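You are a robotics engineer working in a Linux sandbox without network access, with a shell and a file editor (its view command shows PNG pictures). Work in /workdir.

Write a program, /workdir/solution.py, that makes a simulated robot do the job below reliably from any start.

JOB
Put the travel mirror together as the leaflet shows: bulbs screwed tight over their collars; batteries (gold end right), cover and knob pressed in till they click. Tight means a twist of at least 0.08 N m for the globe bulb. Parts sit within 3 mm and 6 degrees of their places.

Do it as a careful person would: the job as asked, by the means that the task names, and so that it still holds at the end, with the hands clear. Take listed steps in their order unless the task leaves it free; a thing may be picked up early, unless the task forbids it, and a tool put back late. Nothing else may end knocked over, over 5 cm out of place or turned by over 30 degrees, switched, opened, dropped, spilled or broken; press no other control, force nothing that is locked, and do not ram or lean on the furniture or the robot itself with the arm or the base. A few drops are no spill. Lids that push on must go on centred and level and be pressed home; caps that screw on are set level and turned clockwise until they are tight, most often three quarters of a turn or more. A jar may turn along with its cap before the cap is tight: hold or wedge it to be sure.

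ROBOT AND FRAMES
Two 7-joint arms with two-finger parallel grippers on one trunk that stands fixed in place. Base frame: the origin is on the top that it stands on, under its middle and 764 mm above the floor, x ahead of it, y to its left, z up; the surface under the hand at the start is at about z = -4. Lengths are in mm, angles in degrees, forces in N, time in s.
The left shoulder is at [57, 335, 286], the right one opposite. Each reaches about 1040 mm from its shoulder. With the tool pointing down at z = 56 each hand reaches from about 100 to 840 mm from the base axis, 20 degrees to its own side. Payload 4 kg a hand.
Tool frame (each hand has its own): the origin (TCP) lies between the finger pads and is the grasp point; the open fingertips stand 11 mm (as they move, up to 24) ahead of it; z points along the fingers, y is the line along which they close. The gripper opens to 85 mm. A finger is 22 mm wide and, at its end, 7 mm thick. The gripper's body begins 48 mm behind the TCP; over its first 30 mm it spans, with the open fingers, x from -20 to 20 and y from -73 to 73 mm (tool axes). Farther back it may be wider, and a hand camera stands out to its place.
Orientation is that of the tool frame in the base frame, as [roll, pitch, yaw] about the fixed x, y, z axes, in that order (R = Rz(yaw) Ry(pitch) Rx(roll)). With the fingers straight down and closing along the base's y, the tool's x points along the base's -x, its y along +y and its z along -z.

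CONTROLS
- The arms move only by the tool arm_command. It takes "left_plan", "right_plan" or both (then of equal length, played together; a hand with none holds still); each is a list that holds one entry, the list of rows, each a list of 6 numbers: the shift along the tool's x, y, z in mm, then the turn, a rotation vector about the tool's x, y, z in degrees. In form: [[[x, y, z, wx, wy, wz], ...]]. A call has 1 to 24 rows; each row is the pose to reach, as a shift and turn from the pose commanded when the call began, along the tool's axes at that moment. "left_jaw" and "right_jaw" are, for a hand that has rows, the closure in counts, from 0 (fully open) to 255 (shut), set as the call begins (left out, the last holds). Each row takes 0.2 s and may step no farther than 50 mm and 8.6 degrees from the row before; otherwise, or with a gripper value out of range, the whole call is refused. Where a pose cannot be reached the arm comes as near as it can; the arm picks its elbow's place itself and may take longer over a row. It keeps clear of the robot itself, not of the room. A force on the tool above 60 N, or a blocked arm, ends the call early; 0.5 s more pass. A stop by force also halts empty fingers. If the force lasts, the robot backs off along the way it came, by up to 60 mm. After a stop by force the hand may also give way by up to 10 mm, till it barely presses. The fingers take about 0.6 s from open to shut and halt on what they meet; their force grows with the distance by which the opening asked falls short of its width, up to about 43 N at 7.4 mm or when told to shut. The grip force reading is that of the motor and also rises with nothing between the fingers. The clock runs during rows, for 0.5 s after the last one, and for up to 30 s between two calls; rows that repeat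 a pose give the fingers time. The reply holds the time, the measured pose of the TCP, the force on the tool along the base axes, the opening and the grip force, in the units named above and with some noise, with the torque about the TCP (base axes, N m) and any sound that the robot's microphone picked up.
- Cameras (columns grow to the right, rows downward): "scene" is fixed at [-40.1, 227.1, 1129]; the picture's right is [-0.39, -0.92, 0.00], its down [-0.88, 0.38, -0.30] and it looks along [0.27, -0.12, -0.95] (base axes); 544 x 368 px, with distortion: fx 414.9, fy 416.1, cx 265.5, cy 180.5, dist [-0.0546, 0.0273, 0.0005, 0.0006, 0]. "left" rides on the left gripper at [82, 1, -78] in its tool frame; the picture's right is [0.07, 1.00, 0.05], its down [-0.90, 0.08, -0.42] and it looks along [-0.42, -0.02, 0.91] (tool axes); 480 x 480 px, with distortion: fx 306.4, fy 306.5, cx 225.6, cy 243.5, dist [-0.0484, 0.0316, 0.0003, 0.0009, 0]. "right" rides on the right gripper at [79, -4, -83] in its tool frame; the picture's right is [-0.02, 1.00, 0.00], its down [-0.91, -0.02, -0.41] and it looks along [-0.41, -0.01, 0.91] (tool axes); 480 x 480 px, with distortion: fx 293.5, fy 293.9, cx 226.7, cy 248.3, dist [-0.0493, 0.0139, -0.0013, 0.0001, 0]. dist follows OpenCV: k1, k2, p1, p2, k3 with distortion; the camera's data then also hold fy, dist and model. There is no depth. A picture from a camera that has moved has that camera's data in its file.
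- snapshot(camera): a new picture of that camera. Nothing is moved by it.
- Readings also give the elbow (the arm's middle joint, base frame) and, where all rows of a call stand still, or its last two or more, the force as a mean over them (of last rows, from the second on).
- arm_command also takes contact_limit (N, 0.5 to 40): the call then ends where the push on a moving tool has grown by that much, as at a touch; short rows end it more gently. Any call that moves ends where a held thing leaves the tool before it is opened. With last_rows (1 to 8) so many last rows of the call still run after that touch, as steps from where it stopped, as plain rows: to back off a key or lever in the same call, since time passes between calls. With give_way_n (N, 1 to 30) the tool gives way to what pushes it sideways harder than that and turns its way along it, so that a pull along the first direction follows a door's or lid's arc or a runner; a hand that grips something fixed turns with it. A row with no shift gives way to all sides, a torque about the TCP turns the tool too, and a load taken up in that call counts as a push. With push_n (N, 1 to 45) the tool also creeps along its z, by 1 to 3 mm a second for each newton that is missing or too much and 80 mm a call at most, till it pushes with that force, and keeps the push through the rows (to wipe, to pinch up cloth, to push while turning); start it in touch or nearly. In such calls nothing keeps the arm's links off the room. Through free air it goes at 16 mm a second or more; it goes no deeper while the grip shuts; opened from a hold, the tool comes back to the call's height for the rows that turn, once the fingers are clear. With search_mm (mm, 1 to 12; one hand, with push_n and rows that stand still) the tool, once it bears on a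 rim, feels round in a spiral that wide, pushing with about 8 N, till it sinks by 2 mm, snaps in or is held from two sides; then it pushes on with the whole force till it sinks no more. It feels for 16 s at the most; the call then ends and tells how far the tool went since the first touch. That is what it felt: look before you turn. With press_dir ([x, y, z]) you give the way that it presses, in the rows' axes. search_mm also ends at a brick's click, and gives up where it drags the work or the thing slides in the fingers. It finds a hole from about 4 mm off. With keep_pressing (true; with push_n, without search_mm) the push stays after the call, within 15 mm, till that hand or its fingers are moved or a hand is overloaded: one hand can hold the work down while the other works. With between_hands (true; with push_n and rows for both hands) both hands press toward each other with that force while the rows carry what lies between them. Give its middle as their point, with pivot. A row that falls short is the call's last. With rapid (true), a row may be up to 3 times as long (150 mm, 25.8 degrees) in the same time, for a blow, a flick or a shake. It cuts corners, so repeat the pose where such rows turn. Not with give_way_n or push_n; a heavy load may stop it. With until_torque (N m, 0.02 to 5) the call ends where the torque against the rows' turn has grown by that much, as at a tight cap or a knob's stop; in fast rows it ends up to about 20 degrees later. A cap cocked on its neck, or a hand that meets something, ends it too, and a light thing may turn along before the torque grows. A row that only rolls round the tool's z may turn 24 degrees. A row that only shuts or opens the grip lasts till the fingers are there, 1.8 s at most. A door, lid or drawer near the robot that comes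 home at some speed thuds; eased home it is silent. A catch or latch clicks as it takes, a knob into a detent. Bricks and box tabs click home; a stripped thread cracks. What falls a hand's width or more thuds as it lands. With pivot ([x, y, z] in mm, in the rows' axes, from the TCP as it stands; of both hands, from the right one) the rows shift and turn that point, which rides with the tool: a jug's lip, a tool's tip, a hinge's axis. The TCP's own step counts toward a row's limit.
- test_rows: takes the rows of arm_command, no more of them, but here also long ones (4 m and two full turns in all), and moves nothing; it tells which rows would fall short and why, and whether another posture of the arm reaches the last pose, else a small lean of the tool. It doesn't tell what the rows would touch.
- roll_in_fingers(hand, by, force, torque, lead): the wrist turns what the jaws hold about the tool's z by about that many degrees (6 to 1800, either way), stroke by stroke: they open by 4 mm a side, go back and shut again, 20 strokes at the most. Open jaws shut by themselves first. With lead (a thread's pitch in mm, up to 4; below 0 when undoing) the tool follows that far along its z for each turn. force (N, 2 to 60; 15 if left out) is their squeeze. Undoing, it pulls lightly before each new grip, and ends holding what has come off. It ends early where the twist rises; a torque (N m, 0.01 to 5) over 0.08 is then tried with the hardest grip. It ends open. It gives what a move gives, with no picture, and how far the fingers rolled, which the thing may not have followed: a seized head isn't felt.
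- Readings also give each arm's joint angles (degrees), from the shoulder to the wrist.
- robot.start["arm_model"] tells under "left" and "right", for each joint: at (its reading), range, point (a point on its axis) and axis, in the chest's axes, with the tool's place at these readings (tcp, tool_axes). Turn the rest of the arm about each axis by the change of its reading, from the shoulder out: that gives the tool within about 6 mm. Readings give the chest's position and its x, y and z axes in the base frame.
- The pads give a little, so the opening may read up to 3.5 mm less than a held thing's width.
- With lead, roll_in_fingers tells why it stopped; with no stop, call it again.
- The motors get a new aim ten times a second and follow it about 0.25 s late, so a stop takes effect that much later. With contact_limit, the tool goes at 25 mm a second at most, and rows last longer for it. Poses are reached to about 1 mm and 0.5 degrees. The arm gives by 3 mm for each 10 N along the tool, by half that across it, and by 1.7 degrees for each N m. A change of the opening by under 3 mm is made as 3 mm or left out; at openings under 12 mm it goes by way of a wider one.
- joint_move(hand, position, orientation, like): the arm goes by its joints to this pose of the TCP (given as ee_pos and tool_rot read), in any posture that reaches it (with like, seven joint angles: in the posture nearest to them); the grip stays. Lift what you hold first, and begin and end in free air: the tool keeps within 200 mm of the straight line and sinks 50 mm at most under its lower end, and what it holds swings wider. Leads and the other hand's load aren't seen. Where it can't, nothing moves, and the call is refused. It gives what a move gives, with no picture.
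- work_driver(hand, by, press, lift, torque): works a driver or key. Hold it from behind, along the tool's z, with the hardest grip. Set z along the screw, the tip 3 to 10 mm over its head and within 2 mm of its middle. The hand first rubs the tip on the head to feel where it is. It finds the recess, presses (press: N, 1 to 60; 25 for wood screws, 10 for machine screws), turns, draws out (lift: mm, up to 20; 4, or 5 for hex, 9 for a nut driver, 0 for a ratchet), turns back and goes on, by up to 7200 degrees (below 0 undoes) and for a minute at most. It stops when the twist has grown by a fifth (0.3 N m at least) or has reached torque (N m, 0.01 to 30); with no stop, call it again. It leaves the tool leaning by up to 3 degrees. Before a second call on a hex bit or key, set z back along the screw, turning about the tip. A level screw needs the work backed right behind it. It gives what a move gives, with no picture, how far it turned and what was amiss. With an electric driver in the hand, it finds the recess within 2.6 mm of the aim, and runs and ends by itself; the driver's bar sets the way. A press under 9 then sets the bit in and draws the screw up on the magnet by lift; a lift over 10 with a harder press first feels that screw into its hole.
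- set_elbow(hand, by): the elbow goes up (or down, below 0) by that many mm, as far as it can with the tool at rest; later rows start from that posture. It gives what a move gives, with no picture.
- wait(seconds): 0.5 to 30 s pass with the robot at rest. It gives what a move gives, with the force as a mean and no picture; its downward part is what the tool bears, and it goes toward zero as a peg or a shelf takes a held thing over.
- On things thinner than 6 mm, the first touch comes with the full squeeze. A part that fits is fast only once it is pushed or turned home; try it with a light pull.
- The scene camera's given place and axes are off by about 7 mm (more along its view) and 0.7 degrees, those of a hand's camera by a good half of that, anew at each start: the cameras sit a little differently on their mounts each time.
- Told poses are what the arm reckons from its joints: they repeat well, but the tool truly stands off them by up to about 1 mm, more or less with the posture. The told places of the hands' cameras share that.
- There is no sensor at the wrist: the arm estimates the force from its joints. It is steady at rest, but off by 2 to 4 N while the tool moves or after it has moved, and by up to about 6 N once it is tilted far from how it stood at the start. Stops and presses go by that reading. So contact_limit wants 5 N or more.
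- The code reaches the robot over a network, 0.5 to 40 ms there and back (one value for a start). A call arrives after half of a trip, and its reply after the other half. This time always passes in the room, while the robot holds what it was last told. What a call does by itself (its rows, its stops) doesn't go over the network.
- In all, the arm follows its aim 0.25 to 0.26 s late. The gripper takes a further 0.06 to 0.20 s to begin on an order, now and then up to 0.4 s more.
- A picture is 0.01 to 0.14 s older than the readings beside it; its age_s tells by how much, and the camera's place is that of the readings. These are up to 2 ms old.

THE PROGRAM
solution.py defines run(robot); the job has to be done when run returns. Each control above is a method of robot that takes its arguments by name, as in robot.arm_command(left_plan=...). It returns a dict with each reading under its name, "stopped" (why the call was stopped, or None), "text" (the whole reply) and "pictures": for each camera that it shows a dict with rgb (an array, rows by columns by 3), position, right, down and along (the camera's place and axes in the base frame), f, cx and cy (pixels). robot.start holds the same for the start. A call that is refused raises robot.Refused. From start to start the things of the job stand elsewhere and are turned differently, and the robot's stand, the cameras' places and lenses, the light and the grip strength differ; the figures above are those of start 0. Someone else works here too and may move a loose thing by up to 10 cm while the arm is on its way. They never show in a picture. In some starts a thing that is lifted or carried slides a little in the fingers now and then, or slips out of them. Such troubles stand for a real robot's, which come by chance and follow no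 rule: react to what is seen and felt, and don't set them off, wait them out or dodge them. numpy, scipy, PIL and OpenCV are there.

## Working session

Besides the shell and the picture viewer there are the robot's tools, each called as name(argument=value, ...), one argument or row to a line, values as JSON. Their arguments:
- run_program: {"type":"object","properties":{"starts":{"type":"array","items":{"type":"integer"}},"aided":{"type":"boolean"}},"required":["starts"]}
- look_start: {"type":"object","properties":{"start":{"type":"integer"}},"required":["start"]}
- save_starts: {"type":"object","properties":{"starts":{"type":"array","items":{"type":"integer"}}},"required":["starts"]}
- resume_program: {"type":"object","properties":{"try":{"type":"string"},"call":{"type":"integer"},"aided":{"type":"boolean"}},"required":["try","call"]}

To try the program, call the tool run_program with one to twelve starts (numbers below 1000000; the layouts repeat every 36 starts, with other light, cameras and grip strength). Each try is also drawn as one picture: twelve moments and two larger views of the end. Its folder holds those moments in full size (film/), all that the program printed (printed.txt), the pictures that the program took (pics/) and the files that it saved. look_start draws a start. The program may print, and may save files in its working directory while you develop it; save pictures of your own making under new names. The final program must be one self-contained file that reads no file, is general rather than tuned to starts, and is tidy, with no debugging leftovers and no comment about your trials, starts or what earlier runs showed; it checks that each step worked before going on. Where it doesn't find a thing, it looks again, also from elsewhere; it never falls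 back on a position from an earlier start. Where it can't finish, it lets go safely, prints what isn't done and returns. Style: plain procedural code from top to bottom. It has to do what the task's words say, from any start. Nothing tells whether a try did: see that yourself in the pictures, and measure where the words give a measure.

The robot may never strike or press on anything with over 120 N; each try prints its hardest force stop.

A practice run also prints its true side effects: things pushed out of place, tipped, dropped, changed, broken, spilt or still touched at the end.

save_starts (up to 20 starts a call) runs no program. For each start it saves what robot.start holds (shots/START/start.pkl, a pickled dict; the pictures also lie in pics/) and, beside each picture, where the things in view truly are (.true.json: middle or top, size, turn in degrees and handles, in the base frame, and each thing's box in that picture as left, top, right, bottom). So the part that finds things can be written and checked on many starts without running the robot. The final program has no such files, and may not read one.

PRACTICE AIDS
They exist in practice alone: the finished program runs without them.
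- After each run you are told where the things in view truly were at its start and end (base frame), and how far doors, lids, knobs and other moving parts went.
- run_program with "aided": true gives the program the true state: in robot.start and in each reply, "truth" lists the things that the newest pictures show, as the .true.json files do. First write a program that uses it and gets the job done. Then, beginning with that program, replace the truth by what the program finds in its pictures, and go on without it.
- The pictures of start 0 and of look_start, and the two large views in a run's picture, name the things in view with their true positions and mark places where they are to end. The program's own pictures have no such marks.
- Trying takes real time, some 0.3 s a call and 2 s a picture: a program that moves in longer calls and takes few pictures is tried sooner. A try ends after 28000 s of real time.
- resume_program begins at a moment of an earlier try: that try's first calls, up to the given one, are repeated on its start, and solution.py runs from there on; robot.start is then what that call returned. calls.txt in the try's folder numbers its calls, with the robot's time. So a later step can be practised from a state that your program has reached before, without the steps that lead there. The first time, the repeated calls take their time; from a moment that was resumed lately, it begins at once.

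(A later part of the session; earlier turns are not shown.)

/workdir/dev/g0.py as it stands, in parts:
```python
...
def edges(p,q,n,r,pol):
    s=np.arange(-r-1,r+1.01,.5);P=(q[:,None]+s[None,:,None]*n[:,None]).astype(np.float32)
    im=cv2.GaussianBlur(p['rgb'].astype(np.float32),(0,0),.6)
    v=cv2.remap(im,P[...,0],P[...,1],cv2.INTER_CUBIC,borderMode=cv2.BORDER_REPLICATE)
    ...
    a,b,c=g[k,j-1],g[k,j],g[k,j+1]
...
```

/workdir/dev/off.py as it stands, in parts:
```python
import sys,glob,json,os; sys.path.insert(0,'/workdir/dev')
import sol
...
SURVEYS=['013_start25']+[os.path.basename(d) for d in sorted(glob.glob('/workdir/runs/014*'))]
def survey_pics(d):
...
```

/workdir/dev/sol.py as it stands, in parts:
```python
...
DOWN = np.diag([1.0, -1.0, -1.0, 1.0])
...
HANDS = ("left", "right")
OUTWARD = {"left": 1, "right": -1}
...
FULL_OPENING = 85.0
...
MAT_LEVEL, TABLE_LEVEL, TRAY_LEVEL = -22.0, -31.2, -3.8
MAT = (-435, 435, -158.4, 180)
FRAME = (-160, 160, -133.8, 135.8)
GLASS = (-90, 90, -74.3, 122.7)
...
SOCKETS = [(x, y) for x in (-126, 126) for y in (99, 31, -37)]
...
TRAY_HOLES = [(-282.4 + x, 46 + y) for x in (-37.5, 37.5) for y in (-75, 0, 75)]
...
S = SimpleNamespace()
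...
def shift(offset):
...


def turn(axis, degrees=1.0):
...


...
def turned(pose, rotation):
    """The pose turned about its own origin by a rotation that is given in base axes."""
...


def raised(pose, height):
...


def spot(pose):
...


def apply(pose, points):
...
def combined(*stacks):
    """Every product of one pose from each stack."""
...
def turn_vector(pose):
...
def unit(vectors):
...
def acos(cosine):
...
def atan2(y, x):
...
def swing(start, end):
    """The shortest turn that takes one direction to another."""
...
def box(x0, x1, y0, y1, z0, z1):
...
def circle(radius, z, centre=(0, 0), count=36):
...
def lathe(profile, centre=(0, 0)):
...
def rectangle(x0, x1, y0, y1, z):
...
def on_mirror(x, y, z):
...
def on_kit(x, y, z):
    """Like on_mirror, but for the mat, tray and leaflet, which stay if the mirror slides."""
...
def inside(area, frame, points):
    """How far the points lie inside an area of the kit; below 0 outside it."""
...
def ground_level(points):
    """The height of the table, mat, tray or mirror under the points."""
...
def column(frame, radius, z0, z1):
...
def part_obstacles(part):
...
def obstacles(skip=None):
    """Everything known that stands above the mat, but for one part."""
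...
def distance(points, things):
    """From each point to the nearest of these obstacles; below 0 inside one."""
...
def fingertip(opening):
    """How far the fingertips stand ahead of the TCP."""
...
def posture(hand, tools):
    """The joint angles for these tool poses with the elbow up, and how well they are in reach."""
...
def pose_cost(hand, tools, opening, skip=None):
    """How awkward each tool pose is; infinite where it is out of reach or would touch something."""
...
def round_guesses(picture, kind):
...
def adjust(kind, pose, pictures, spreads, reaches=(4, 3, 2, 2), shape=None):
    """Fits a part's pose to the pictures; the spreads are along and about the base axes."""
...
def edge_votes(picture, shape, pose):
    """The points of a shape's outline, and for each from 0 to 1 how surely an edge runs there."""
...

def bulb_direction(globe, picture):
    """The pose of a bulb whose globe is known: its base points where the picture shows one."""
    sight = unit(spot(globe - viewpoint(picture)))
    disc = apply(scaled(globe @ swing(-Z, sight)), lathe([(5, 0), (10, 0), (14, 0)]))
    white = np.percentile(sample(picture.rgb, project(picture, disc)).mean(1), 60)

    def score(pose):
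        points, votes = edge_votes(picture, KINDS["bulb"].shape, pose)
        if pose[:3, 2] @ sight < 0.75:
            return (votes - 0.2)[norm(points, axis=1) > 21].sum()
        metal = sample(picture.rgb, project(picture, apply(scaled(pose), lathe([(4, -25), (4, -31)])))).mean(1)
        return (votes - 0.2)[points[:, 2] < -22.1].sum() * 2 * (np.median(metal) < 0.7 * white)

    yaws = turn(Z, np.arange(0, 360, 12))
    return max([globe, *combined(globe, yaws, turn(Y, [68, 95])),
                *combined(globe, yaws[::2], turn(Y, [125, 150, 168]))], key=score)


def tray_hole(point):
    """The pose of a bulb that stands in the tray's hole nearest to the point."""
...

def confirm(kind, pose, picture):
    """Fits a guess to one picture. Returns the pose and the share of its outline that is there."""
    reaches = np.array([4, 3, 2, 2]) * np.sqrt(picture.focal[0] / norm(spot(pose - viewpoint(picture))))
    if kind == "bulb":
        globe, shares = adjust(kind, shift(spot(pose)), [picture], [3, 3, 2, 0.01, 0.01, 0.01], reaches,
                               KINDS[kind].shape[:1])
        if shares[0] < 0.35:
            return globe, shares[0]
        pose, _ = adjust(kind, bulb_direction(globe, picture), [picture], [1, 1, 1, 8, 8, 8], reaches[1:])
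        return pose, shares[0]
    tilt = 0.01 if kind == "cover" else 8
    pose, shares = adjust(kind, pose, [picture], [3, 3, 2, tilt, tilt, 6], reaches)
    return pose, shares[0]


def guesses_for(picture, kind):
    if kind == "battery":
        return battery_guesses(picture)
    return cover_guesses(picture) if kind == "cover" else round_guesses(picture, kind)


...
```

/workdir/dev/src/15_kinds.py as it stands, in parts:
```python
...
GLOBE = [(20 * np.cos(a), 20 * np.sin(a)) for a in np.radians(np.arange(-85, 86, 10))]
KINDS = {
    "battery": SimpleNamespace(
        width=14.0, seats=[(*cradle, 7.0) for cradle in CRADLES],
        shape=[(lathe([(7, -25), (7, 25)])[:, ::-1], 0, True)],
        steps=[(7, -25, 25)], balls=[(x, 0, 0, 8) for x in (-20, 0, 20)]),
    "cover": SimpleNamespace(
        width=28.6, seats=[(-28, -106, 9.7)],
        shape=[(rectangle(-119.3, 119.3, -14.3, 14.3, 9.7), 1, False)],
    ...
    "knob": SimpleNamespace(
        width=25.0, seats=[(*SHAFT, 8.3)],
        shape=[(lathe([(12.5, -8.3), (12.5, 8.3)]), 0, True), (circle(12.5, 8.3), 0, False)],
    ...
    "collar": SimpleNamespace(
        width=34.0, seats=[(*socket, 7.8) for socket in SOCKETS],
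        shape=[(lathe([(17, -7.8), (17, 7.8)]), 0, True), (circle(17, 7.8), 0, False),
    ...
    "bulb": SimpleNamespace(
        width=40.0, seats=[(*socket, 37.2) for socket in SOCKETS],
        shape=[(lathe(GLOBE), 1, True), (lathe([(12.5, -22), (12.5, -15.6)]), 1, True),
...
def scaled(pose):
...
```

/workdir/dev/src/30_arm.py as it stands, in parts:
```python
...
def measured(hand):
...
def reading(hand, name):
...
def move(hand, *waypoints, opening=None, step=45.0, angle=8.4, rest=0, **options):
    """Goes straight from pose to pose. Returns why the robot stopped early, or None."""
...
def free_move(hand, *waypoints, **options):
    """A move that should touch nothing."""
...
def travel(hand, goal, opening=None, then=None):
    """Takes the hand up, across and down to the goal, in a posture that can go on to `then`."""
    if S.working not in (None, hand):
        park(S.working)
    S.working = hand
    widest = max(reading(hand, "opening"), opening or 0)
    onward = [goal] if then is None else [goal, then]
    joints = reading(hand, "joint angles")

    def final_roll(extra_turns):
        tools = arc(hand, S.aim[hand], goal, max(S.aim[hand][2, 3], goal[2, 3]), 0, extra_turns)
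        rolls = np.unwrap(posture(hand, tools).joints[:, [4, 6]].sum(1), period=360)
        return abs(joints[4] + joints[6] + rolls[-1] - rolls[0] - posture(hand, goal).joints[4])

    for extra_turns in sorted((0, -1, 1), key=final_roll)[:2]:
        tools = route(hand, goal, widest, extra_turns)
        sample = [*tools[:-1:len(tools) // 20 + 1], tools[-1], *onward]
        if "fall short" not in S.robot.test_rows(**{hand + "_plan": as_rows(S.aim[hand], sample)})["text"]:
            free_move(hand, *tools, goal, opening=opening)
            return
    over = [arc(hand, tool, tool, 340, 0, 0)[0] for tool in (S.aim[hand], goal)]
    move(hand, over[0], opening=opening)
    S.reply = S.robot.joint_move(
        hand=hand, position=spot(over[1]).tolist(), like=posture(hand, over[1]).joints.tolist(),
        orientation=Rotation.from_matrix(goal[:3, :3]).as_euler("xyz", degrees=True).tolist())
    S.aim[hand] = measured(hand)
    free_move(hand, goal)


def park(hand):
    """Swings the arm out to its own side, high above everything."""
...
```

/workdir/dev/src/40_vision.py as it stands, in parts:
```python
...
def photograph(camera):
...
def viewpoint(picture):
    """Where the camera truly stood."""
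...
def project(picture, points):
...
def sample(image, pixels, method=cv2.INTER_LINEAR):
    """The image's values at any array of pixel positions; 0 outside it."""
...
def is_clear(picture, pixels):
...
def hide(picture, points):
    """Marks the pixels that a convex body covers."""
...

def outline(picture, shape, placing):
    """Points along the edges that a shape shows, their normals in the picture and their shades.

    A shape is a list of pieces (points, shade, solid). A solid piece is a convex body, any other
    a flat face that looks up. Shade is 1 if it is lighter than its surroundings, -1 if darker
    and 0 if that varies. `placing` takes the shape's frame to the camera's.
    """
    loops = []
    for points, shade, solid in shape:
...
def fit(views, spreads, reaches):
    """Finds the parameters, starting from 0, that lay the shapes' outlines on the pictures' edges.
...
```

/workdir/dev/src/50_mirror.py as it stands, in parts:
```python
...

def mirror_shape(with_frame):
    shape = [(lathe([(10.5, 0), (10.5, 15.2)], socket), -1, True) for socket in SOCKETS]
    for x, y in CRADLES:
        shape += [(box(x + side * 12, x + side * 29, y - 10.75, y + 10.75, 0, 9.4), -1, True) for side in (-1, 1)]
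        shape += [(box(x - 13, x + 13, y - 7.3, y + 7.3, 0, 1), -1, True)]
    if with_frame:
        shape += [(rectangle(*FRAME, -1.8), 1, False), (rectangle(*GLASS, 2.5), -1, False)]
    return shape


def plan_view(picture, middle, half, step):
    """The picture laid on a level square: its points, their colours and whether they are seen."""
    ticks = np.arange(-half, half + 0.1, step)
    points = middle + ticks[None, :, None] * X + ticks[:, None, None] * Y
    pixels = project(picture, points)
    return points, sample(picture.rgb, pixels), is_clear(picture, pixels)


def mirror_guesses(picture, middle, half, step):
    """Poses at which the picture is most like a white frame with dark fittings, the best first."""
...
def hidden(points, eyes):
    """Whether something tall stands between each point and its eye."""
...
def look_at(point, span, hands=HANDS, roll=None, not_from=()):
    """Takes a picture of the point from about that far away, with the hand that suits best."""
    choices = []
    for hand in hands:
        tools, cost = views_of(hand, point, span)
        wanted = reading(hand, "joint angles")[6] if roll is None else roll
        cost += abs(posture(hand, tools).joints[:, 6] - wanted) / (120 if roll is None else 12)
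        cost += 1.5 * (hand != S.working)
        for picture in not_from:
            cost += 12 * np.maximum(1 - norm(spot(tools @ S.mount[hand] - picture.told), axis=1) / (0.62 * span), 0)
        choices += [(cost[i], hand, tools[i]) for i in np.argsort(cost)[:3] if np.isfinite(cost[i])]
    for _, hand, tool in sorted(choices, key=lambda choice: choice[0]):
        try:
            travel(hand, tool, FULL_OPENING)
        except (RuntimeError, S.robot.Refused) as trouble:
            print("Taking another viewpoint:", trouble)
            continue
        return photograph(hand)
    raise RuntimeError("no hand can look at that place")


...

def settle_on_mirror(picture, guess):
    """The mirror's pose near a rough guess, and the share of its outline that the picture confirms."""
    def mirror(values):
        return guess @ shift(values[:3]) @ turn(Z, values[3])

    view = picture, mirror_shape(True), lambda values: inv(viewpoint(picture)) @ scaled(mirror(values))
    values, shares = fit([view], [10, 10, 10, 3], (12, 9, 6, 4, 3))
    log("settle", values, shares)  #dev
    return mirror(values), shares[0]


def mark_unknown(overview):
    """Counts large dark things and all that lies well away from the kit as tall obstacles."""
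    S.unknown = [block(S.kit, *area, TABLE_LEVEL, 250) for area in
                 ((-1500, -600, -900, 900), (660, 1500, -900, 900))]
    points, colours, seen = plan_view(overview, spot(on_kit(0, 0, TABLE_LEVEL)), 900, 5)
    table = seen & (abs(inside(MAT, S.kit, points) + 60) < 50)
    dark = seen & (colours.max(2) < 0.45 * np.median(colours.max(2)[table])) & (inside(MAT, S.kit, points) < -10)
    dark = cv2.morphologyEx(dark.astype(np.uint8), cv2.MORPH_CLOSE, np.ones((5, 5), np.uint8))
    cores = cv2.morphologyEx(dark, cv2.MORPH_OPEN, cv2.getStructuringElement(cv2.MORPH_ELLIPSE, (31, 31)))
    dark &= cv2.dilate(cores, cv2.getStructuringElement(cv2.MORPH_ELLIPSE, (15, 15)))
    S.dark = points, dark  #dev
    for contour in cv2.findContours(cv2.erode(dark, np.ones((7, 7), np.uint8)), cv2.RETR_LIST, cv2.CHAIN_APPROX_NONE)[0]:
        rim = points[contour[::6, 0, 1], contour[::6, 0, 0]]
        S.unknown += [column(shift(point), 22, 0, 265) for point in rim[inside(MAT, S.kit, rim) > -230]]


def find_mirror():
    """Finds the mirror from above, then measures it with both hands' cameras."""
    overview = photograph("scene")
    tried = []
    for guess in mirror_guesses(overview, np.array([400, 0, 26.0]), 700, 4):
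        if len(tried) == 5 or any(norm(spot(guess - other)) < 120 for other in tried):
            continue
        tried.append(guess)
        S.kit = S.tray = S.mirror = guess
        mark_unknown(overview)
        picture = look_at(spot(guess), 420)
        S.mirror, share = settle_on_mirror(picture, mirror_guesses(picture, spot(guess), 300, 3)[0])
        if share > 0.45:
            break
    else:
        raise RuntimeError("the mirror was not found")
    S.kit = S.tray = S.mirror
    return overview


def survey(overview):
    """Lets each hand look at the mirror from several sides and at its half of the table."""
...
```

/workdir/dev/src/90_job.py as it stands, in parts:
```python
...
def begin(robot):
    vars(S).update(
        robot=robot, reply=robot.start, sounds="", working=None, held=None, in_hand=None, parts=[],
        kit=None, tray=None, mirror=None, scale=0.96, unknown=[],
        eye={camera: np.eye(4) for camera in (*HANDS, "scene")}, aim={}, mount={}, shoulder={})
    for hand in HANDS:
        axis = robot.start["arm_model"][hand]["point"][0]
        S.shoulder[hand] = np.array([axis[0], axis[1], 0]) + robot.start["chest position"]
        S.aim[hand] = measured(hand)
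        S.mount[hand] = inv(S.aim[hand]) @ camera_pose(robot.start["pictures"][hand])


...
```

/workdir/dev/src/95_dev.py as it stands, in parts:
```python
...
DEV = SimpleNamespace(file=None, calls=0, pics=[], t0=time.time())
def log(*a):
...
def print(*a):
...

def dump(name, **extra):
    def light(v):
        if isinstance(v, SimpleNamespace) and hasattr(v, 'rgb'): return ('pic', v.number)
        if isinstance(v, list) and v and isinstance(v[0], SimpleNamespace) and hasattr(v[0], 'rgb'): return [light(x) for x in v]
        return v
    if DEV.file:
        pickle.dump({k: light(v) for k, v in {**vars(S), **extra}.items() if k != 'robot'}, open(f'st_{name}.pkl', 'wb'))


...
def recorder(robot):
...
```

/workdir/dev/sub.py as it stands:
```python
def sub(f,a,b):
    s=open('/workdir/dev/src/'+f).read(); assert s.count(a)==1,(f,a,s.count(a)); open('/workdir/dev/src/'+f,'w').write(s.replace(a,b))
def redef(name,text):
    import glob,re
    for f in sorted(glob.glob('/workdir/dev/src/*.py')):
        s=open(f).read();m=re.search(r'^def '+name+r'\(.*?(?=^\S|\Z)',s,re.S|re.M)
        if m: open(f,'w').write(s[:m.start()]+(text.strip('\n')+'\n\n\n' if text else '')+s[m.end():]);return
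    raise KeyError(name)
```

View /workdir/v/a.png

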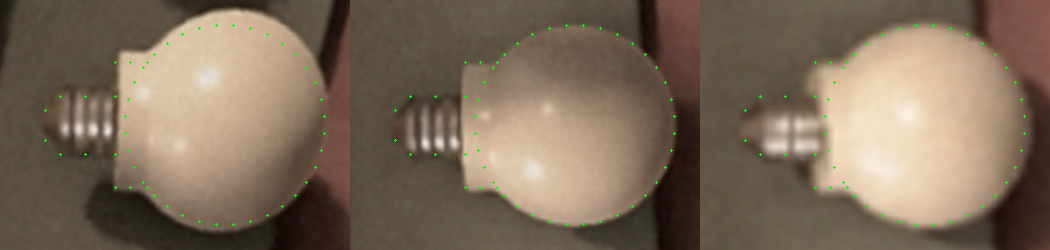

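```bash
cd /workdir && cat > /tmp/e.py <<'E'
import sys; sys.path.insert(0,'/workdir/dev')
from sub import *
redef('bulb_direction','''
def bulb_direction(globe, pictures):
    """The pose of a bulb whose globe is known: its base points where the pictures show one."""
    def evidence(pose, picture):
        points, votes = edge_votes(picture, KINDS["bulb"].shape, pose)
        sight = unit(spot(globe - viewpoint(picture)))
        counted = points[:, 2] > -32.5
        if pose[:3, 2] @ sight > 0.8:  # seen against the globe, the metal base has to look dark
            disc = apply(scaled(globe @ swing(-Z, sight)), circle(14, 0))
            base = apply(scaled(pose), lathe([(4, -25), (4, -31)]))
            white, metal = (sample(picture.rgb, project(picture, area)).mean(1) for area in (disc, base))
            counted = (norm(points, axis=1) < 20.01) | (points[:, 2] < -22.1)
            votes = votes * np.where(points[:, 2] < -22.1, np.median(metal) < 0.7 * np.median(white), 1)
        return (votes - 0.25)[counted].sum()

    def score(pose):
        return sum(evidence(pose, picture) for picture in pictures)

    pose = max(combined(globe, turn(Z, np.arange(0, 360, 15)), turn(Y, [67, 90, 112, 140, 165])), key=score)
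    pose = max(combined(pose, turn(X, np.arange(-10, 11, 5)), turn(Y, np.arange(-12, 13, 6))), key=score)
    in_hole = norm(spot(tray_hole(spot(globe)) - globe)[:2]) < 4.5
    return globe if in_hole and score(pose) < 1.15 * score(globe) else pose
''')
redef('confirm','''
def confirm(kind, pose, picture):
    """Fits a guess to one picture. Returns the pose and the share of its outline that is there."""
    reaches = np.array([4, 3, 2, 2]) * np.sqrt(picture.focal[0] / norm(spot(pose - viewpoint(picture))))
    shape = KINDS[kind].shape[:1] if kind == "bulb" else None
    tilt = 0.01 if kind in ("cover", "bulb") else 8
    pose, shares = adjust(kind, pose, [picture], [3, 3, 2, tilt, tilt, 6 * (kind in LONG) + 0.01], reaches, shape)
    return pose, shares[0]
''')
redef('guesses_for','''
def in_view(picture, kind, pose):
    points = apply(scaled(pose), KINDS[kind].shape[0][0])
    eye = spot(viewpoint(picture))
    return (is_clear(picture, project(picture, points)).mean() > (0.6 if kind == "cover" else 0.85)
            and unit(eye - spot(pose))[2] > 0.55 and not hidden(spot(pose), eye))


def loose(kind=None):
    return [part for part in S.parts if part.seat is None and kind in (None, part.kind)]


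def free_seats(kind):
    return [seat for seat in KINDS[kind].seats if all(part.seat != seat for part in S.parts)]


def forget(part):
    S.parts = [other for other in S.parts if other is not part]


def sightings(picture):
    """The loose parts that one picture shows."""
    found = []
    for kind in filter(free_seats, KINDS):
        finder = {"battery": battery_guesses, "cover": cover_guesses}.get(kind)
        for guess in finder(picture) if finder else round_guesses(picture, kind):
            pose, share = confirm(kind, guess, picture)
            if share > KINDS[kind].least_share and in_view(picture, kind, pose):
                found.append(SimpleNamespace(kind=kind, pose=pose, share=share, seat=None, failures=0,
                                             span=norm(spot(pose - viewpoint(picture)))))
    taken = [column(on_mirror(*socket, 0), 8, -20, 80) for socket in SOCKETS]
    taken += [thing for part in S.parts if part.seat for thing in part_obstacles(part)]
    kept = []
    for part in sorted(found, key=lambda part: 0.25 * (part.kind == "knob") - part.share):
        if distance(spot(part.pose), taken) > 3:
            kept.append(part)
            taken += part_obstacles(part)
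    return kept


def scan(picture):
    """Brings the list of loose parts up to date with a picture."""
    missed = loose()
    for seen in sightings(picture):
        same = [part for part in missed if norm(spot(part.pose - seen.pose)) < (60 if seen.kind == "cover" else 18)]
        known = next((part for part in same if part.kind == seen.kind), None)
        missed = [part for part in missed if part is not known]
        worth, moved = seen.share - seen.span / 500, known and norm(spot(known.pose - seen.pose)) > 6
        if same and worth < max(part.share - part.span / 500 for part in same) and not (moved and seen.span < 330):
            continue
        if seen.kind == "bulb":
            seen.pose = bulb_direction(shift(spot(seen.pose)), [picture])
        if known:
            known.pose, known.share, known.span = seen.pose, seen.share, seen.span
        else:
            S.parts.append(seen)
    for part in missed:
        near = norm(spot(part.pose - viewpoint(picture))) < 290
        if near and in_view(picture, part.kind, part.pose):
            if confirm(part.kind, part.pose, picture)[1] < KINDS[part.kind].least_share - 0.1:
                forget(part)
    log("parts", *(f"{p.kind[:3]}{spot(p.pose)[:2].round().astype(int).tolist()}".replace(" ", "") for p in loose()))  #dev


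def measure(part, pictures):
    """Refines a loose part's pose from close pictures; it is taken to lie level unless it clearly doesn't."""
    kind, pose = part.kind, part.pose
    spin = 5 * (kind in LONG) + 0.01
    if kind == "bulb":
        pose, shares = adjust(kind, shift(spot(pose)), pictures, [3, 3, 3, 0.01, 0.01, 0.01], (7, 5, 3, 2),
                              KINDS[kind].shape[:1])
        pose = bulb_direction(pose, pictures)
        if pose[2, 2] < 0.99:
            pose, _ = adjust(kind, pose, pictures, [1, 1, 1, 4, 4, 4], (3, 2, 2))
    else:
        pose, shares = adjust(kind, pose, pictures, [3, 3, 3, 10, 10, spin], (6, 4, 3, 2))
        rest = ground_level(spot(pose)[None])[0] + S.scale * KINDS[kind].seats[0][2] - pose[2, 3]
        slope = abs(90 - acos(pose[2, 0])) if kind in LONG else acos(pose[2, 2])
        log("  free fit", float(rest), float(slope), shares)  #dev
        if kind in LONG:
            pose = shift(spot(pose)) @ turn(Z, atan2(pose[1, 0], pose[0, 0])) @ turn(Y, acos(pose[2, 0]) - 90)
        if abs(rest) < 2.2 and slope < (1.2 if kind == "cover" else 6):
            level = turned(raised(pose, rest), swing(pose[:3, 2], Z))
            pose, shares = adjust(kind, level, pictures, [2, 2, 0.1, 0.01, 0.01, spin], (3, 2, 2))
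    log("  measured", kind, spot(pose), float(acos(pose[2, 2])), shares, off_truth(kind, pose))  #dev
    if shares[-1] < 0.4:
        raise RuntimeError(f"the {kind} is not where it was seen")
    part.pose = pose
''')
for k,v in (('width=14.0,',.45),('width=28.6,',.85),('width=25.0,',.75),('width=34.0,',.72),('width=40.0,',.62)): sub('15_kinds.py',k,k+f' least_share={v},')
sub('15_kinds.py','KINDS = {','LONG = ("battery", "cover")\nKINDS = {')
redef('mirror_shape','''
def mirror_shape(with_frame):
    """The mirror's dark fittings, as far as no fitted part hides them, and its long edges."""
    shape = []
    for socket, collar, bulb in zip(SOCKETS, KINDS["collar"].seats, KINDS["bulb"].seats):
        if collar in free_seats("collar"):
            shape += [(lathe([(10.5, 0), (10.5, 15.2)], socket), -1, True)]
        elif bulb in free_seats("bulb"):
            shape += [(circle(11.1, 15.6, socket), -1, False)]
    for x, y, z in KINDS["battery"].seats if free_seats("cover") else []:
        shape += [(box(x + side * 12, x + side * 29, y - 10.75, y + 10.75, 0, 9.4), -1, True) for side in (-1, 1)]
        middle = box(-13, 13, -7.3, 7.3, -z, 1 - z) if (x, y, z) in free_seats("battery") else KINDS["battery"].shape[0][0]
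        shape += [(middle + (x, y, z), -1, True)]
    if with_frame:
        shape += [(rectangle(*FRAME, -1.8), 1, False), (rectangle(*GLASS, 2.5), -1, False)]
    return shape
''')
sub('50_mirror.py','def mark_unknown','''def set_mirror(pose):
    S.mirror = pose
    for part in S.parts:
        if part.seat:
            part.pose = on_mirror(*part.seat)


def follow_mirror(picture, seat):
    """Refines the mirror's pose near a seat. False if the picture doesn't show it where expected."""
    for part in S.parts:
        if part.seat and part.kind in ("cover", "knob", "bulb"):
            hide_part(picture, part)
    to_camera, start, pivot = inv(viewpoint(picture)), S.mirror, shift(S.scale * np.array(seat))

    def mirror(values):
        return start @ pivot @ shift(values[:3]) @ turn(Z, values[3]) @ inv(pivot)

    for with_frame, spreads, reaches in ((True, [2, 2, 0.3, 0.5], (9, 6, 4, 3)), (False, [0.5, 0.5, 0.15, 0.1], (3, 2, 2))):
        view = picture, mirror_shape(with_frame), lambda values: to_camera @ scaled(mirror(values))
        values, shares = fit([view], spreads, reaches)
        log("  follow", values, shares)  #dev
        if with_frame and shares[0] < 0.5:
            return False
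        start = mirror(values)
    set_mirror(start)
    return True


def find_mirror_again(hands=HANDS):
    picture = look_at(spot(S.mirror), 380, hands)
    pose, share = settle_on_mirror(picture, S.mirror, 0.3)
    if share < 0.7:
        pose, share = settle_on_mirror(picture, mirror_guesses(picture, spot(S.mirror), 300, 3)[0], 0.3)
    if share < 0.5:
        raise RuntimeError("the mirror is not where it was")
    set_mirror(pose)
    return picture


def follow_tray(picture):
    """Refines the tray's pose from the holes that the picture shows."""
    shape = [(circle(7.5, TRAY_LEVEL, hole), -1, False) for hole in TRAY_HOLES]
    to_camera, pivot = inv(viewpoint(picture)), shift(S.scale * np.r_[np.mean(TRAY_HOLES, 0), 0])

    def tray(values):
        return S.tray @ pivot @ shift(values[:3]) @ turn(Z, values[3]) @ inv(pivot)

    for part in loose("bulb"):
        hide_part(picture, part)
    values, shares = fit([(picture, shape, lambda values: to_camera @ scaled(tray(values)))], [2, 2, 0.1, 1], (8, 5, 3, 2))
    log("  tray", values, shares)  #dev
    if shares[0] > 0.6:
        S.tray = tray(values)


def mark_unknown''')
sub('50_mirror.py','def settle_on_mirror(picture, guess):','def settle_on_mirror(picture, guess, height_spread):')
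sub('50_mirror.py','[10, 10, 10, 3], (12','[10, 10, height_spread, 3], (12')
sub('50_mirror.py','spot(guess), 300, 3)[0])','spot(guess), 300, 3)[0], 10)')
sub('50_mirror.py','travel(hand, tool, FULL_OPENING)','travel(hand, tool, None if S.held else FULL_OPENING)')
sub('40_vision.py','def outline(','''def hide_part(picture, part):
    points = np.concatenate([piece[0] for piece in KINDS[part.kind].shape])
    hide(picture, apply(scaled(part.pose), np.r_[points, points * [1, 1, -1 if part.kind == "cover" else 1]]))


def outline(''')
sub('30_arm.py','free_move(hand, *tools, goal, opening=opening)','free_move(hand, *tools, goal, opening=opening, rest=1)')
sub('95_dev.py','def dump(','''def off_truth(kind, pose):
    name = {'battery': 'battery', 'cover': 'battery cover', 'knob': 'dimmer knob', 'collar': 'chrome collar', 'bulb': 'globe bulb'}[kind]
    c = spot(pose) - (8 * S.scale * pose[:3, 2] if kind == 'bulb' else 0)
    T = [t for t in getattr(DEV, 'truth', None) or [] if t['name'] == name]
    if not T: return ''
    t = min(T, key=lambda t: norm(c - t['centre']))
    return f"TRUE err {(c - t['centre']).round(1)} tilt {t['tilt']}"


def dump(''')
E
python3 /tmp/e.py; cat > dev/src/70_plan.py <<'E'
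# ---------------------------------------------------------------- choosing grips

def grip_rows(part):
    """Ways to take the part by its sides: (tool poses, width between the pads, cost)."""
    kind, centre = part.kind, shift(spot(part.pose))
    width, axis = S.scale * KINDS[kind].width, part.pose[:3, 2]
    pitches = [0, 6, 12, 20, 30, 40]
    depth = S.scale * KINDS[kind].seats[0][2] - 2.7
    if kind in LONG:
        frames = part.pose @ turn(Z, [0, 180])
    elif abs(axis[2]) > 0.75:
        frames = centre @ swing(Z, axis * np.sign(axis[2])) @ turn(Z, np.arange(0, 360, 15))
    else:
        skews = [0, -20, 20, 180, 160, 200] if kind == "bulb" else [0, 180]
        frames = centre @ turn(Z, atan2(axis[1], axis[0]) + np.array(skews))
        pitches, depth = [0, 15, 30, 42, 52, 60], width / 2 - 3
    holds = [(frames, width, depth, 0)]
    if kind == "cover":  # off its middle, so that the camera sees one end
        holds = [(frames @ shift(X * offset), width, depth, cost) for offset, cost in ((35, 0), (70, 2), (-35, 4))]
    if kind == "bulb":
        by_base = shift(-35 * S.scale * axis) @ frames[::3]
        holds = [(frames, width, width / 2 - 3, 0), (frames, width, 3, 4), (frames, width, -3, 16)]
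        holds += [(by_base, 11.6 * S.scale, min(3, by_base[0, 2, 3] - centre[2, 3] + width / 2 - 2.5), 10)] * (abs(axis[2]) < 0.5)
    rows = []
    for frames, width, depth, cost in holds:
        for pitch in sorted({*pitches, *-np.array(pitches)}) if cost < 4 or kind == "cover" else (-12, 0, 12):
            past_middle = min(10, (depth - 11 * abs(np.sin(np.radians(pitch)))) / np.cos(np.radians(pitch)))
            tools = frames @ turn(Y, pitch) @ DOWN @ shift(Z * (past_middle - fingertip(width)))
            rows.append((tools, width, cost))
    return rows


def plan(part, places, most_lean, hands=HANDS, liking=None):
    """The best way for one hand to take the part and set it at one of these poses, or None."""
    best = None
    for hand in hands:
        for tools, width, cost in grip_rows(part):
            ends = places[None] @ (inv(part.pose) @ tools)[:, None]
            leans = acos(-ends[..., 2, 2])
            if leans.min() > most_lean:
                continue
            costs = cost + 2 * (hand != S.working) + pose_cost(hand, tools, width + 10, part)
            costs += abs(posture(hand, tools).joints[:, 6]) / 200 + 3 * np.maximum(-tools[:, 2, 0], 0)
            costs += S.chance.random(len(costs)) * 2 * part.failures
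            costs[leans.min(1) > most_lean] = np.inf
            for i in np.argsort(costs)[:3]:
                if costs[i] >= (best.cost if best else np.inf):
                    break
                usable = leans[i] <= most_lean
                totals = costs[i] + pose_cost(hand, ends[i, usable], width + 8, part) + 5 * leans[i, usable] / most_lean
                totals += abs(posture(hand, ends[i, usable]).joints[:, 6] - posture(hand, tools[i]).joints[6]) / 200
                totals += liking(hand, ends[i, usable]) if liking else 0
                if totals.min() < (best.cost if best else np.inf):
                    best = SimpleNamespace(cost=totals.min(), hand=hand, tool=tools[i], width=width,
                                           place=places[usable][totals.argmin()])
    return best


def plan_to_seat(part, seat, hands=HANDS):
    spins = {"battery": [0], "cover": [0, 180]}.get(part.kind, np.arange(0, 360, 15))

    def liking(hand, tools):
        if part.kind == "bulb":  # leave the wrist room to screw
            return OUTWARD[hand] * posture(hand, tools).joints[:, 6] / 80 + 2
        return norm(spot(tools @ S.mount[hand] - S.mirror)[:, :2], axis=1) / 100

    return plan(part, on_mirror(*seat) @ turn(Z, spins), 13 if part.kind in ("battery", "bulb") else 21, hands, liking)


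def plan_to_tray(part, hands=HANDS):
    """A way to stand a lying bulb in a free hole of the tray, where it can be taken from above."""
    others = [thing for other in loose() if other is not part for thing in part_obstacles(other)]
    holes = [tray_hole(spot(S.tray @ shift(S.scale * np.r_[hole, 0]))) for hole in TRAY_HOLES]
    holes = [hole for hole in holes if distance(spot(hole), others) > 26
             and any(posture(hand, raised(hole, 12) @ DOWN).spare > 15 for hand in HANDS)]
    return plan(part, combined(holes, turn(Z, np.arange(0, 360, 20))), 66, hands) if holes else None


def plan_to_free_spot(part, seat, hands=HANDS):
    """A way to move an awkwardly placed part to an open spot, from which it can go on."""
    spots = np.array([spot(on_kit(x, y, 0)) for x in range(-480, 481, 30) for y in range(-300, 181, 30)])
    spots[:, 2] = ground_level(spots) + S.scale * (20 if part.kind == "bulb" else seat[2])
    things = obstacles(part) + S.unknown
    room = np.minimum(distance(spots, things), 80)
    reach = [posture(hand, shift(spots) @ DOWN).spare for hand in HANDS]
    cost = -room - np.minimum(reach, 110).sum(0) / 4 + norm(spots - spot(part.pose), axis=1) / 30
    usable = (room > 40) & (abs(inside(MAT, S.kit, spots)) > 30)
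    chosen = []
    for point in spots[usable][np.argsort(cost[usable])]:
        if len(chosen) < 8 and all(norm(point - other) > 80 for other in chosen):
            chosen.append(point)
    for point in chosen:
        places = shift(point) @ turn(Z, atan2(S.kit[1, 0], S.kit[0, 0]) + np.arange(0, 360, 30))
        if part.kind == "bulb":
            places = places @ turn(Y, 68)
        if part.kind == "cover":
            body = apply(scaled(places), np.array(KINDS["cover"].balls, float)[:, :3])
            places = places[(distance(body, things).min(1) > 25) & (np.ptp(ground_level(body), axis=1) < 1)]
        onward, pose = [], part.pose
        for part.pose in places if part.kind in (*LONG, "bulb") else places[:1]:
            way = plan_to_tray(part) if part.kind == "bulb" else plan_to_seat(part, seat)
            onward.append(way.cost if way else np.inf)
        part.pose = pose
        if np.isfinite(min(onward, default=np.inf)):
            places = places[np.resize(onward, len(places)) < min(onward) + 3]
            rolls = turn(Z, np.arange(0, 360, 30) if part.kind == "bulb" else 0)
            way = plan(part, combined(places, rolls), 62, hands)
            if way:
                return way
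    return None


def next_move(part, seat, hands=HANDS):
    """The plan that brings a part into its seat or one step nearer, and which of these it does."""
    lying = part.kind == "bulb" and part.pose[2, 2] < 0.9
    way, goal = (plan_to_tray(part, hands), "tray") if lying else (plan_to_seat(part, seat, hands), "seat")
    if way is None:
        way, goal = plan_to_free_spot(part, seat, hands), "spot"
    if way is None:
        raise RuntimeError(f"no way was found to take the {part.kind}")
    way.goal = goal
    log("plan", part.kind, goal, way.hand, "cost", float(way.cost), "lean", float(acos(-way.tool[2, 2])), "w", float(way.width), spot(way.place))  #dev
    return way


E
cat > dev/src/80_handle.py <<'E'
# ---------------------------------------------------------------- taking and setting down

def take(part, seat):
    """Looks closely at the part, grips it and lifts it. Returns the plan that it was taken for."""
    way = next_move(part, seat)
    roll = posture(way.hand, way.tool).joints[6]
    pictures = [look_at(spot(part.pose), 260 if part.kind == "cover" else 220, [way.hand], roll)]
    scan(pictures[0])
    if all(other is not part for other in S.parts):
        scan(look_at(spot(part.pose), 380))
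        raise RuntimeError(f"the {part.kind} is not where it was seen")
    if part.kind == "bulb" and part.pose[2, 2] < 0.99:
        pictures.append(look_at(spot(part.pose), 220, [way.hand], roll, pictures))
    measure(part, pictures)
    way = next_move(part, seat)
    hand, grip = way.hand, inv(part.pose) @ way.tool
    travel(hand, raised(way.tool, 45), way.width + 22, then=way.tool)
    before = part.pose
    measure(part, pictures + [photograph(hand)])
    if part.kind == "bulb":
        part.pose = shift(spot(part.pose - before)) @ turned(before, swing(before[:3, 2], part.pose[:3, 2]))
        tool = shift(spot(part.pose - before)) @ way.tool
    else:
        tool = part.pose @ grip
    if norm(turn_vector(inv(way.tool) @ tool)) > 12:
        raise RuntimeError(f"the {part.kind} lies otherwise than it seemed")
    if move(hand, raised(tool, 32), tool, opening=way.width + 10, contact_limit=9):
        raise RuntimeError(f"the fingers met something on their way to the {part.kind}")
    move(hand, opening=0, rest=1)
    if not -4 < reading(hand, "opening") - way.width < 2.5:
        raise RuntimeError(f"the fingers did not close on the {part.kind}'s sides")
    S.held, S.in_hand = part, inv(measured(hand)) @ part.pose
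    S.in_hand[1, 3] = 0
    if part.kind != "bulb":  # the pads square the part up
        axis = S.in_hand[:3, 0 if part.kind in LONG else 2]
        S.in_hand = turned(S.in_hand, swing(axis, unit(axis * (X + Z))))
    move(hand, raised(tool, 28), step=12)
    return way


def check_grip(picture):
    """Measures how the held part sits in the fingers, as it may have slid. Returns how far it did."""
    part, believed = S.held, S.in_hand
    to_camera = inv(S.mount[picture.camera] @ S.eye[picture.camera])
    spreads = [1, 0.3, 0.5, 2, 2, 2] if part.kind == "bulb" else [1.5, 0.3, 0.4, 0.3, 2, 0.3]
    fits = []
    for x, z, pitch in [(0, 0, 0)] + [(x, z, pitch) for x in (0, -4, 4) for z in (0, 3) for pitch in (0, -10, 10)]:
        start = shift([x, 0, z]) @ turned(believed, turn(Y, pitch))

        def in_hand(values):
            return shift(values[:3]) @ turned(start, turn(values[3:6]))

        view = picture, KINDS[part.kind].shape, lambda values: to_camera @ scaled(in_hand(values))
        values, shares = fit([view], spreads, (6, 4, 3, 2))
        fits.append((shares[0] + 0.1 * (not fits), in_hand(values)))
        if fits[0][0] > 0.85:
            break
    share, found = max(fits, key=lambda result: result[0])
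    log("  in hand", spot(believed), "moved", spot(found - believed), turn_vector(found @ inv(believed)), float(share), len(fits))  #dev
    if share > 0.55:
        S.in_hand = found if norm(turn_vector(found @ inv(believed))) > 2.5 else shift(spot(found - believed)) @ believed
    part.pose = picture.tool @ S.in_hand
    hide_part(picture, part)


def lower(hand, place, limit=9):
    """Lowers the held part into a place until it bears. Returns how high above it that was."""
    tool = place @ inv(S.in_hand)
    if S.aim[hand][2, 3] - tool[2, 3] > 30:
        free_move(hand, raised(tool, 26), step=25)
    move(hand, raised(tool, -1.5), contact_limit=limit)
    return height_over(hand, place)


def height_over(hand, place):
    log("  over place", apply(inv(measured(hand)), spot(measured(hand) @ S.in_hand - place + measured(hand))[None])[0] * [1, 1, -1])  #dev
    return (measured(hand) @ S.in_hand - place)[2, 3]


def feel_in(hand, place):
    """Feels round for the opening with the held part. Returns how high above its place it then is."""
    move(hand, rest=1, push_n=9, search_mm=4, press_dir=(-S.aim[hand][2, :3]).tolist())
    ease(hand)
    return height_over(hand, place)


def ease(hand):
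    """Takes the push off what the hand bears on."""
    move(hand, raised(S.aim[hand], measured(hand)[2, 3] - S.aim[hand][2, 3]), step=8)


def let_go(hand, lift=32):
    S.held = None
    move(hand, opening=reading(hand, "opening") + 9, rest=1)
    move(hand, raised(S.aim[hand], lift), step=15)


def press_home(hand, top):
    """Presses on a point with the shut fingertips, harder and harder, until something clicks."""
    tools = combined(shift(top), turn(Z, np.arange(0, 360, 15)), turn(Y, [0, 8, 16]), DOWN @ shift(-Z * fingertip(0)))
    costs = {other: pose_cost(other, raised(tools, 8), 0) + acos(-tools[:, 2, 2]) / 3 + 6 * (other != hand)
             + norm(turn_vector(inv(S.aim[hand]) @ tools), axis=1) / 30 for other in HANDS}
    hand = min(HANDS, key=lambda other: costs[other].min())
    tool = tools[costs[hand].argmin()]
    travel(hand, raised(tool, 18), 0)
    move(hand, raised(tool, -6), contact_limit=8)
    touch = measured(hand)
    for force in (22, 34, 44, 52):
        if "snap" in S.sounds:
            break
        deeper = (force - max(reading(hand, "force")[2], 0)) / 3.3
        move(hand, raised(S.aim[hand], -deeper), step=3, rest=1)
    log("  pressed", float(touch[2, 3] - tool[2, 3]), float(measured(hand)[2, 3] - tool[2, 3]), S.sounds)  #dev
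    move(hand, raised(touch, 25), step=15)
    return "snap" in S.sounds


def click_in(hand, part, place):
    """Pushes a held battery, cover or knob into its seat. Returns whether it clicked."""
    S.sounds = ""
    height = lower(hand, place)
    if height > (8 if part.kind == "battery" else 5) and "snap" not in S.sounds:
        height = feel_in(hand, place)
    if height > 8:
        raise RuntimeError(f"the {part.kind} does not go into its seat")
    if "snap" not in S.sounds:
        move(hand, raised(S.aim[hand], -height - 8), step=2.5, contact_limit=18)
        height_over(hand, place)  #dev
    ease(hand)
    let_go(hand)
    part.pose = place
    return "snap" in S.sounds or press_home(hand, spot(raised(place, S.scale * KINDS[part.kind].seats[0][2])))


# ---------------------------------------------------------------- screwing

def stroke(hand, place, sense):
    """The poses of the longest turn about a socket, clockwise (1) or back (-1), and its step."""
    tool = S.aim[hand]
    room = 168 - sense * OUTWARD[hand] * reading(hand, "joint angles")[6]
    angles = sense * np.linspace(0, min(room, 330), 15)[1:]
    if acos(-tool[2, 2]) < 1.2 and norm(spot(tool @ S.in_hand - tool)[:2]) < 0.8:
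        return tool @ turn(Z, angles), 23.9
    axis = shift(spot(tool @ S.in_hand))
    angles = sense * np.arange(8, min(max(room - 15, 9), 190), 8)
    tools = axis @ turn(Z, -angles) @ inv(axis) @ tool
    reachable = posture(hand, tools).spare > min(0, posture(hand, tool).spare)
    return tools[:max(np.argmin(np.r_[reachable, False]), 1)], 8.4


def screw_in(hand, place):
    """Screws the held bulb into its socket, stroke by stroke, until it is down and tight."""
    height = lower(hand, place, 7)
    if height > 11.5 * S.scale:
        height = feel_in(hand, place)
    if height > 11.5 * S.scale:
        raise RuntimeError("the bulb does not go into its socket")
    width, first_height, turned_by = S.scale * KINDS["bulb"].width, height, 0
    while turned_by < 1800:
        tools, angle = stroke(hand, place, 1)
        stopped = move(hand, *tools, angle=angle, push_n=5, until_torque=0.25)
        turned_by += len(tools) * angle
        height = height_over(hand, place)
        if stopped and "torque" in stopped and height < 2.5:
            move(hand, rest=2)  #dev
            ease(hand)
            let_go(hand)
            return
        if turned_by > 700 and height > first_height - 1:
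            break
        bulb, S.held = S.held, None
        S.aim[hand] = raised(S.aim[hand], 0)
        ease(hand)
        move(hand, opening=width + 7)
        tools, angle = stroke(hand, place, -1)
        move(hand, *tools, angle=angle)
        move(hand, opening=width - 4, rest=1)
        if abs(reading(hand, "opening") - width) > 3.5:
            raise RuntimeError("the bulb did not stay in its socket")
        S.held = bulb
    raise RuntimeError("the bulb does not get tight")


E
cat > /tmp/e.py <<'E'
import sys; sys.path.insert(0,'/workdir/dev')
from sub import *
sub('90_job.py','scale=0.96, unknown=[],','scale=0.96, unknown=[], chance=np.random.default_rng(0),')
redef('run','''
def advance(part, seat):
    """Takes a part and fits it in the seat, or sets it down where it can be taken better."""
    way = take(part, seat)
    hand = way.hand
    base = {"seat": S.mirror, "tray": S.tray, "spot": S.kit}[way.goal]
    local, tool = inv(base) @ way.place, way.place @ inv(S.in_hand)
    travel(hand, raised(tool, 65), then=tool)
    picture = photograph(hand)
    check_grip(picture)
    if way.goal != "seat":
        if way.goal == "tray":
            follow_tray(picture)
            way.place = S.tray @ local
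        if lower(hand, way.place, 7) > 5 and way.goal == "tray" and feel_in(hand, way.place) > 5:
            raise RuntimeError("the bulb does not go into the tray's hole")
        part.pose = measured(hand) @ S.in_hand
        let_go(hand, 45)
        return
    if not follow_mirror(picture, seat):
        find_mirror_again([hand])
        travel(hand, raised(S.mirror @ local @ inv(S.in_hand), 65))
    place = S.mirror @ local
    if part.kind == "bulb":
        screw_in(hand, place)
    elif part.kind == "collar":
        if lower(hand, place) > 4 and feel_in(hand, place) > 10:
            raise RuntimeError("the collar does not go over its socket")
        let_go(hand)
    elif not click_in(hand, part, place):
        print(f"The {part.kind} did not click.")
    part.seat, part.pose = seat, on_mirror(*seat)


def recover():
    """After a failed step: lifts the hand clear, and sets down what it still holds."""
    hand = S.working
    if hand is None:
        return
    if S.held is None:
        move(hand, opening=min(reading(hand, "opening") + 8, FULL_OPENING))
    move(hand, raised(S.aim[hand], 45), step=20)
    if S.held is not None:
        raise SystemExit("held")


def fill(kind):
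    for _ in range(3 * len(KINDS[kind].seats) + 3):
        if not free_seats(kind) or not loose(kind):
            return
        part = min(loose(kind), key=lambda part: part.failures - part.share - 2 * (part.pose[2, 2] > 0.9))
        log("=====", kind, spot(part.pose), "->", free_seats(kind)[0])  #dev
        dump(DEV.calls)  #dev
        try:
            advance(part, free_seats(kind)[0])
        except (RuntimeError, S.robot.Refused) as trouble:
            print("Trying again:", trouble)
            part.failures += 1
            recover()


def run(robot):
    robot = recorder(robot)  #dev
    begin(robot)
    for hand in sorted(HANDS, key=lambda hand: -OUTWARD[hand] * S.aim[hand][1, 3]):
        park(hand)
    overview = find_mirror()
    for picture in survey(overview):
        scan(picture)
    for kind in KINDS:
        fill(kind)
    park(S.working)
''')
E
python3 /tmp/e.py && python3 dev/build.py && cat > dev/t14.py <<'E'
from off import *
for d in SURVEYS[int(sys.argv[1])::2]:
    ps,T=survey_pics(d);S.chance=np.random.default_rng(0);t0=time.time()
    for p in ps: scan(p)
    o=[d[9:],'%.0fs'%(time.time()-t0)]
    for kind in KINDS:
        o.append('| %s%d'%(kind[:3],len(loose(kind))))
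        for part,seat in zip(loose(kind),KINDS[kind].seats[::-1]*3):
            t0=time.time()
            try: w=next_move(part,seat);s='%s%s%d'%(w.goal[:2] if w.goal!='seat' else '',w.hand[0].upper(),acos(-w.tool[2,2]))+('(c%d)'%w.cost if w.cost>12 else '')
            except RuntimeError: s='NONE'+str(spot(part.pose).round())
            o.append(s+('[%ds]'%(time.time()-t0) if time.time()-t0>3 else ''))
    print(*o)
E
export OMP_NUM_THREADS=1; (python3 dev/t14.py 0 & python3 dev/t14.py 1; wait) 2>&1 | tail -22
```

```text
1581 lines
    for tools, width, cost in grip_rows(part):
                              ~~~~~~~~~^^^^^^
  File "/workdir/dev/sol.py", line 1132, in grip_rows
    holds += [(by_base, 11.6 * S.scale, min(3, by_base[0, 2, 3] - centre[2, 3] + width / 2 - 2.5), 10)] * (abs(axis[2]) < 0.5)
             ~~~~~~~~~~~~~~~~~~~~~~~~~~~~~~~~~~~~~~~~~~~~~~~~~~~~~~~~~~~~~~~~~~~~~~~~~~~~~~~~~~~~~~~~~~~^~~~~~~~~~~~~~~~~~~~~~
TypeError: can't multiply sequence by non-int of type 'numpy.bool'
Traceback (most recent call last):
  File "/workdir/dev/t14.py", line 10, in <module>
    try: w=next_move(part,seat);s='%s%s%d'%(w.goal[:2] if w.goal!='seat' else '',w.hand[0].upper(),acos(-w.tool[2,2]))+('(c%d)'%w.cost if w.cost>12 else '')
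           ~~~~~~~~~^^^^^^^^^^^
  File "/workdir/dev/sol.py", line 1225, in next_move
    way, goal = (plan_to_tray(part, hands), "tray") if lying else (plan_to_seat(part, seat, hands), "seat")
                                                                   ~~~~~~~~~~~~^^^^^^^^^^^^^^^^^^^
  File "/workdir/dev/sol.py", line 1176, in plan_to_seat
    return plan(part, on_mirror(*seat) @ turn(Z, spins), 13 if part.kind in ("battery", "bulb") else 21, hands, liking)
  File "/workdir/dev/sol.py", line 1146, in plan
    for tools, width, cost in grip_rows(part):
                              ~~~~~~~~~^^^^^^
  File "/workdir/dev/sol.py", line 1132, in grip_rows
    holds += [(by_base, 11.6 * S.scale, min(3, by_base[0, 2, 3] - centre[2, 3] + width / 2 - 2.5), 10)] * (abs(axis[2]) < 0.5)
             ~~~~~~~~~~~~~~~~~~~~~~~~~~~~~~~~~~~~~~~~~~~~~~~~~~~~~~~~~~~~~~~~~~~~~~~~~~~~~~~~~~~~~~~~~~~^~~~~~~~~~~~~~~~~~~~~~
TypeError: can't multiply sequence by non-int of type 'numpy.bool'
```

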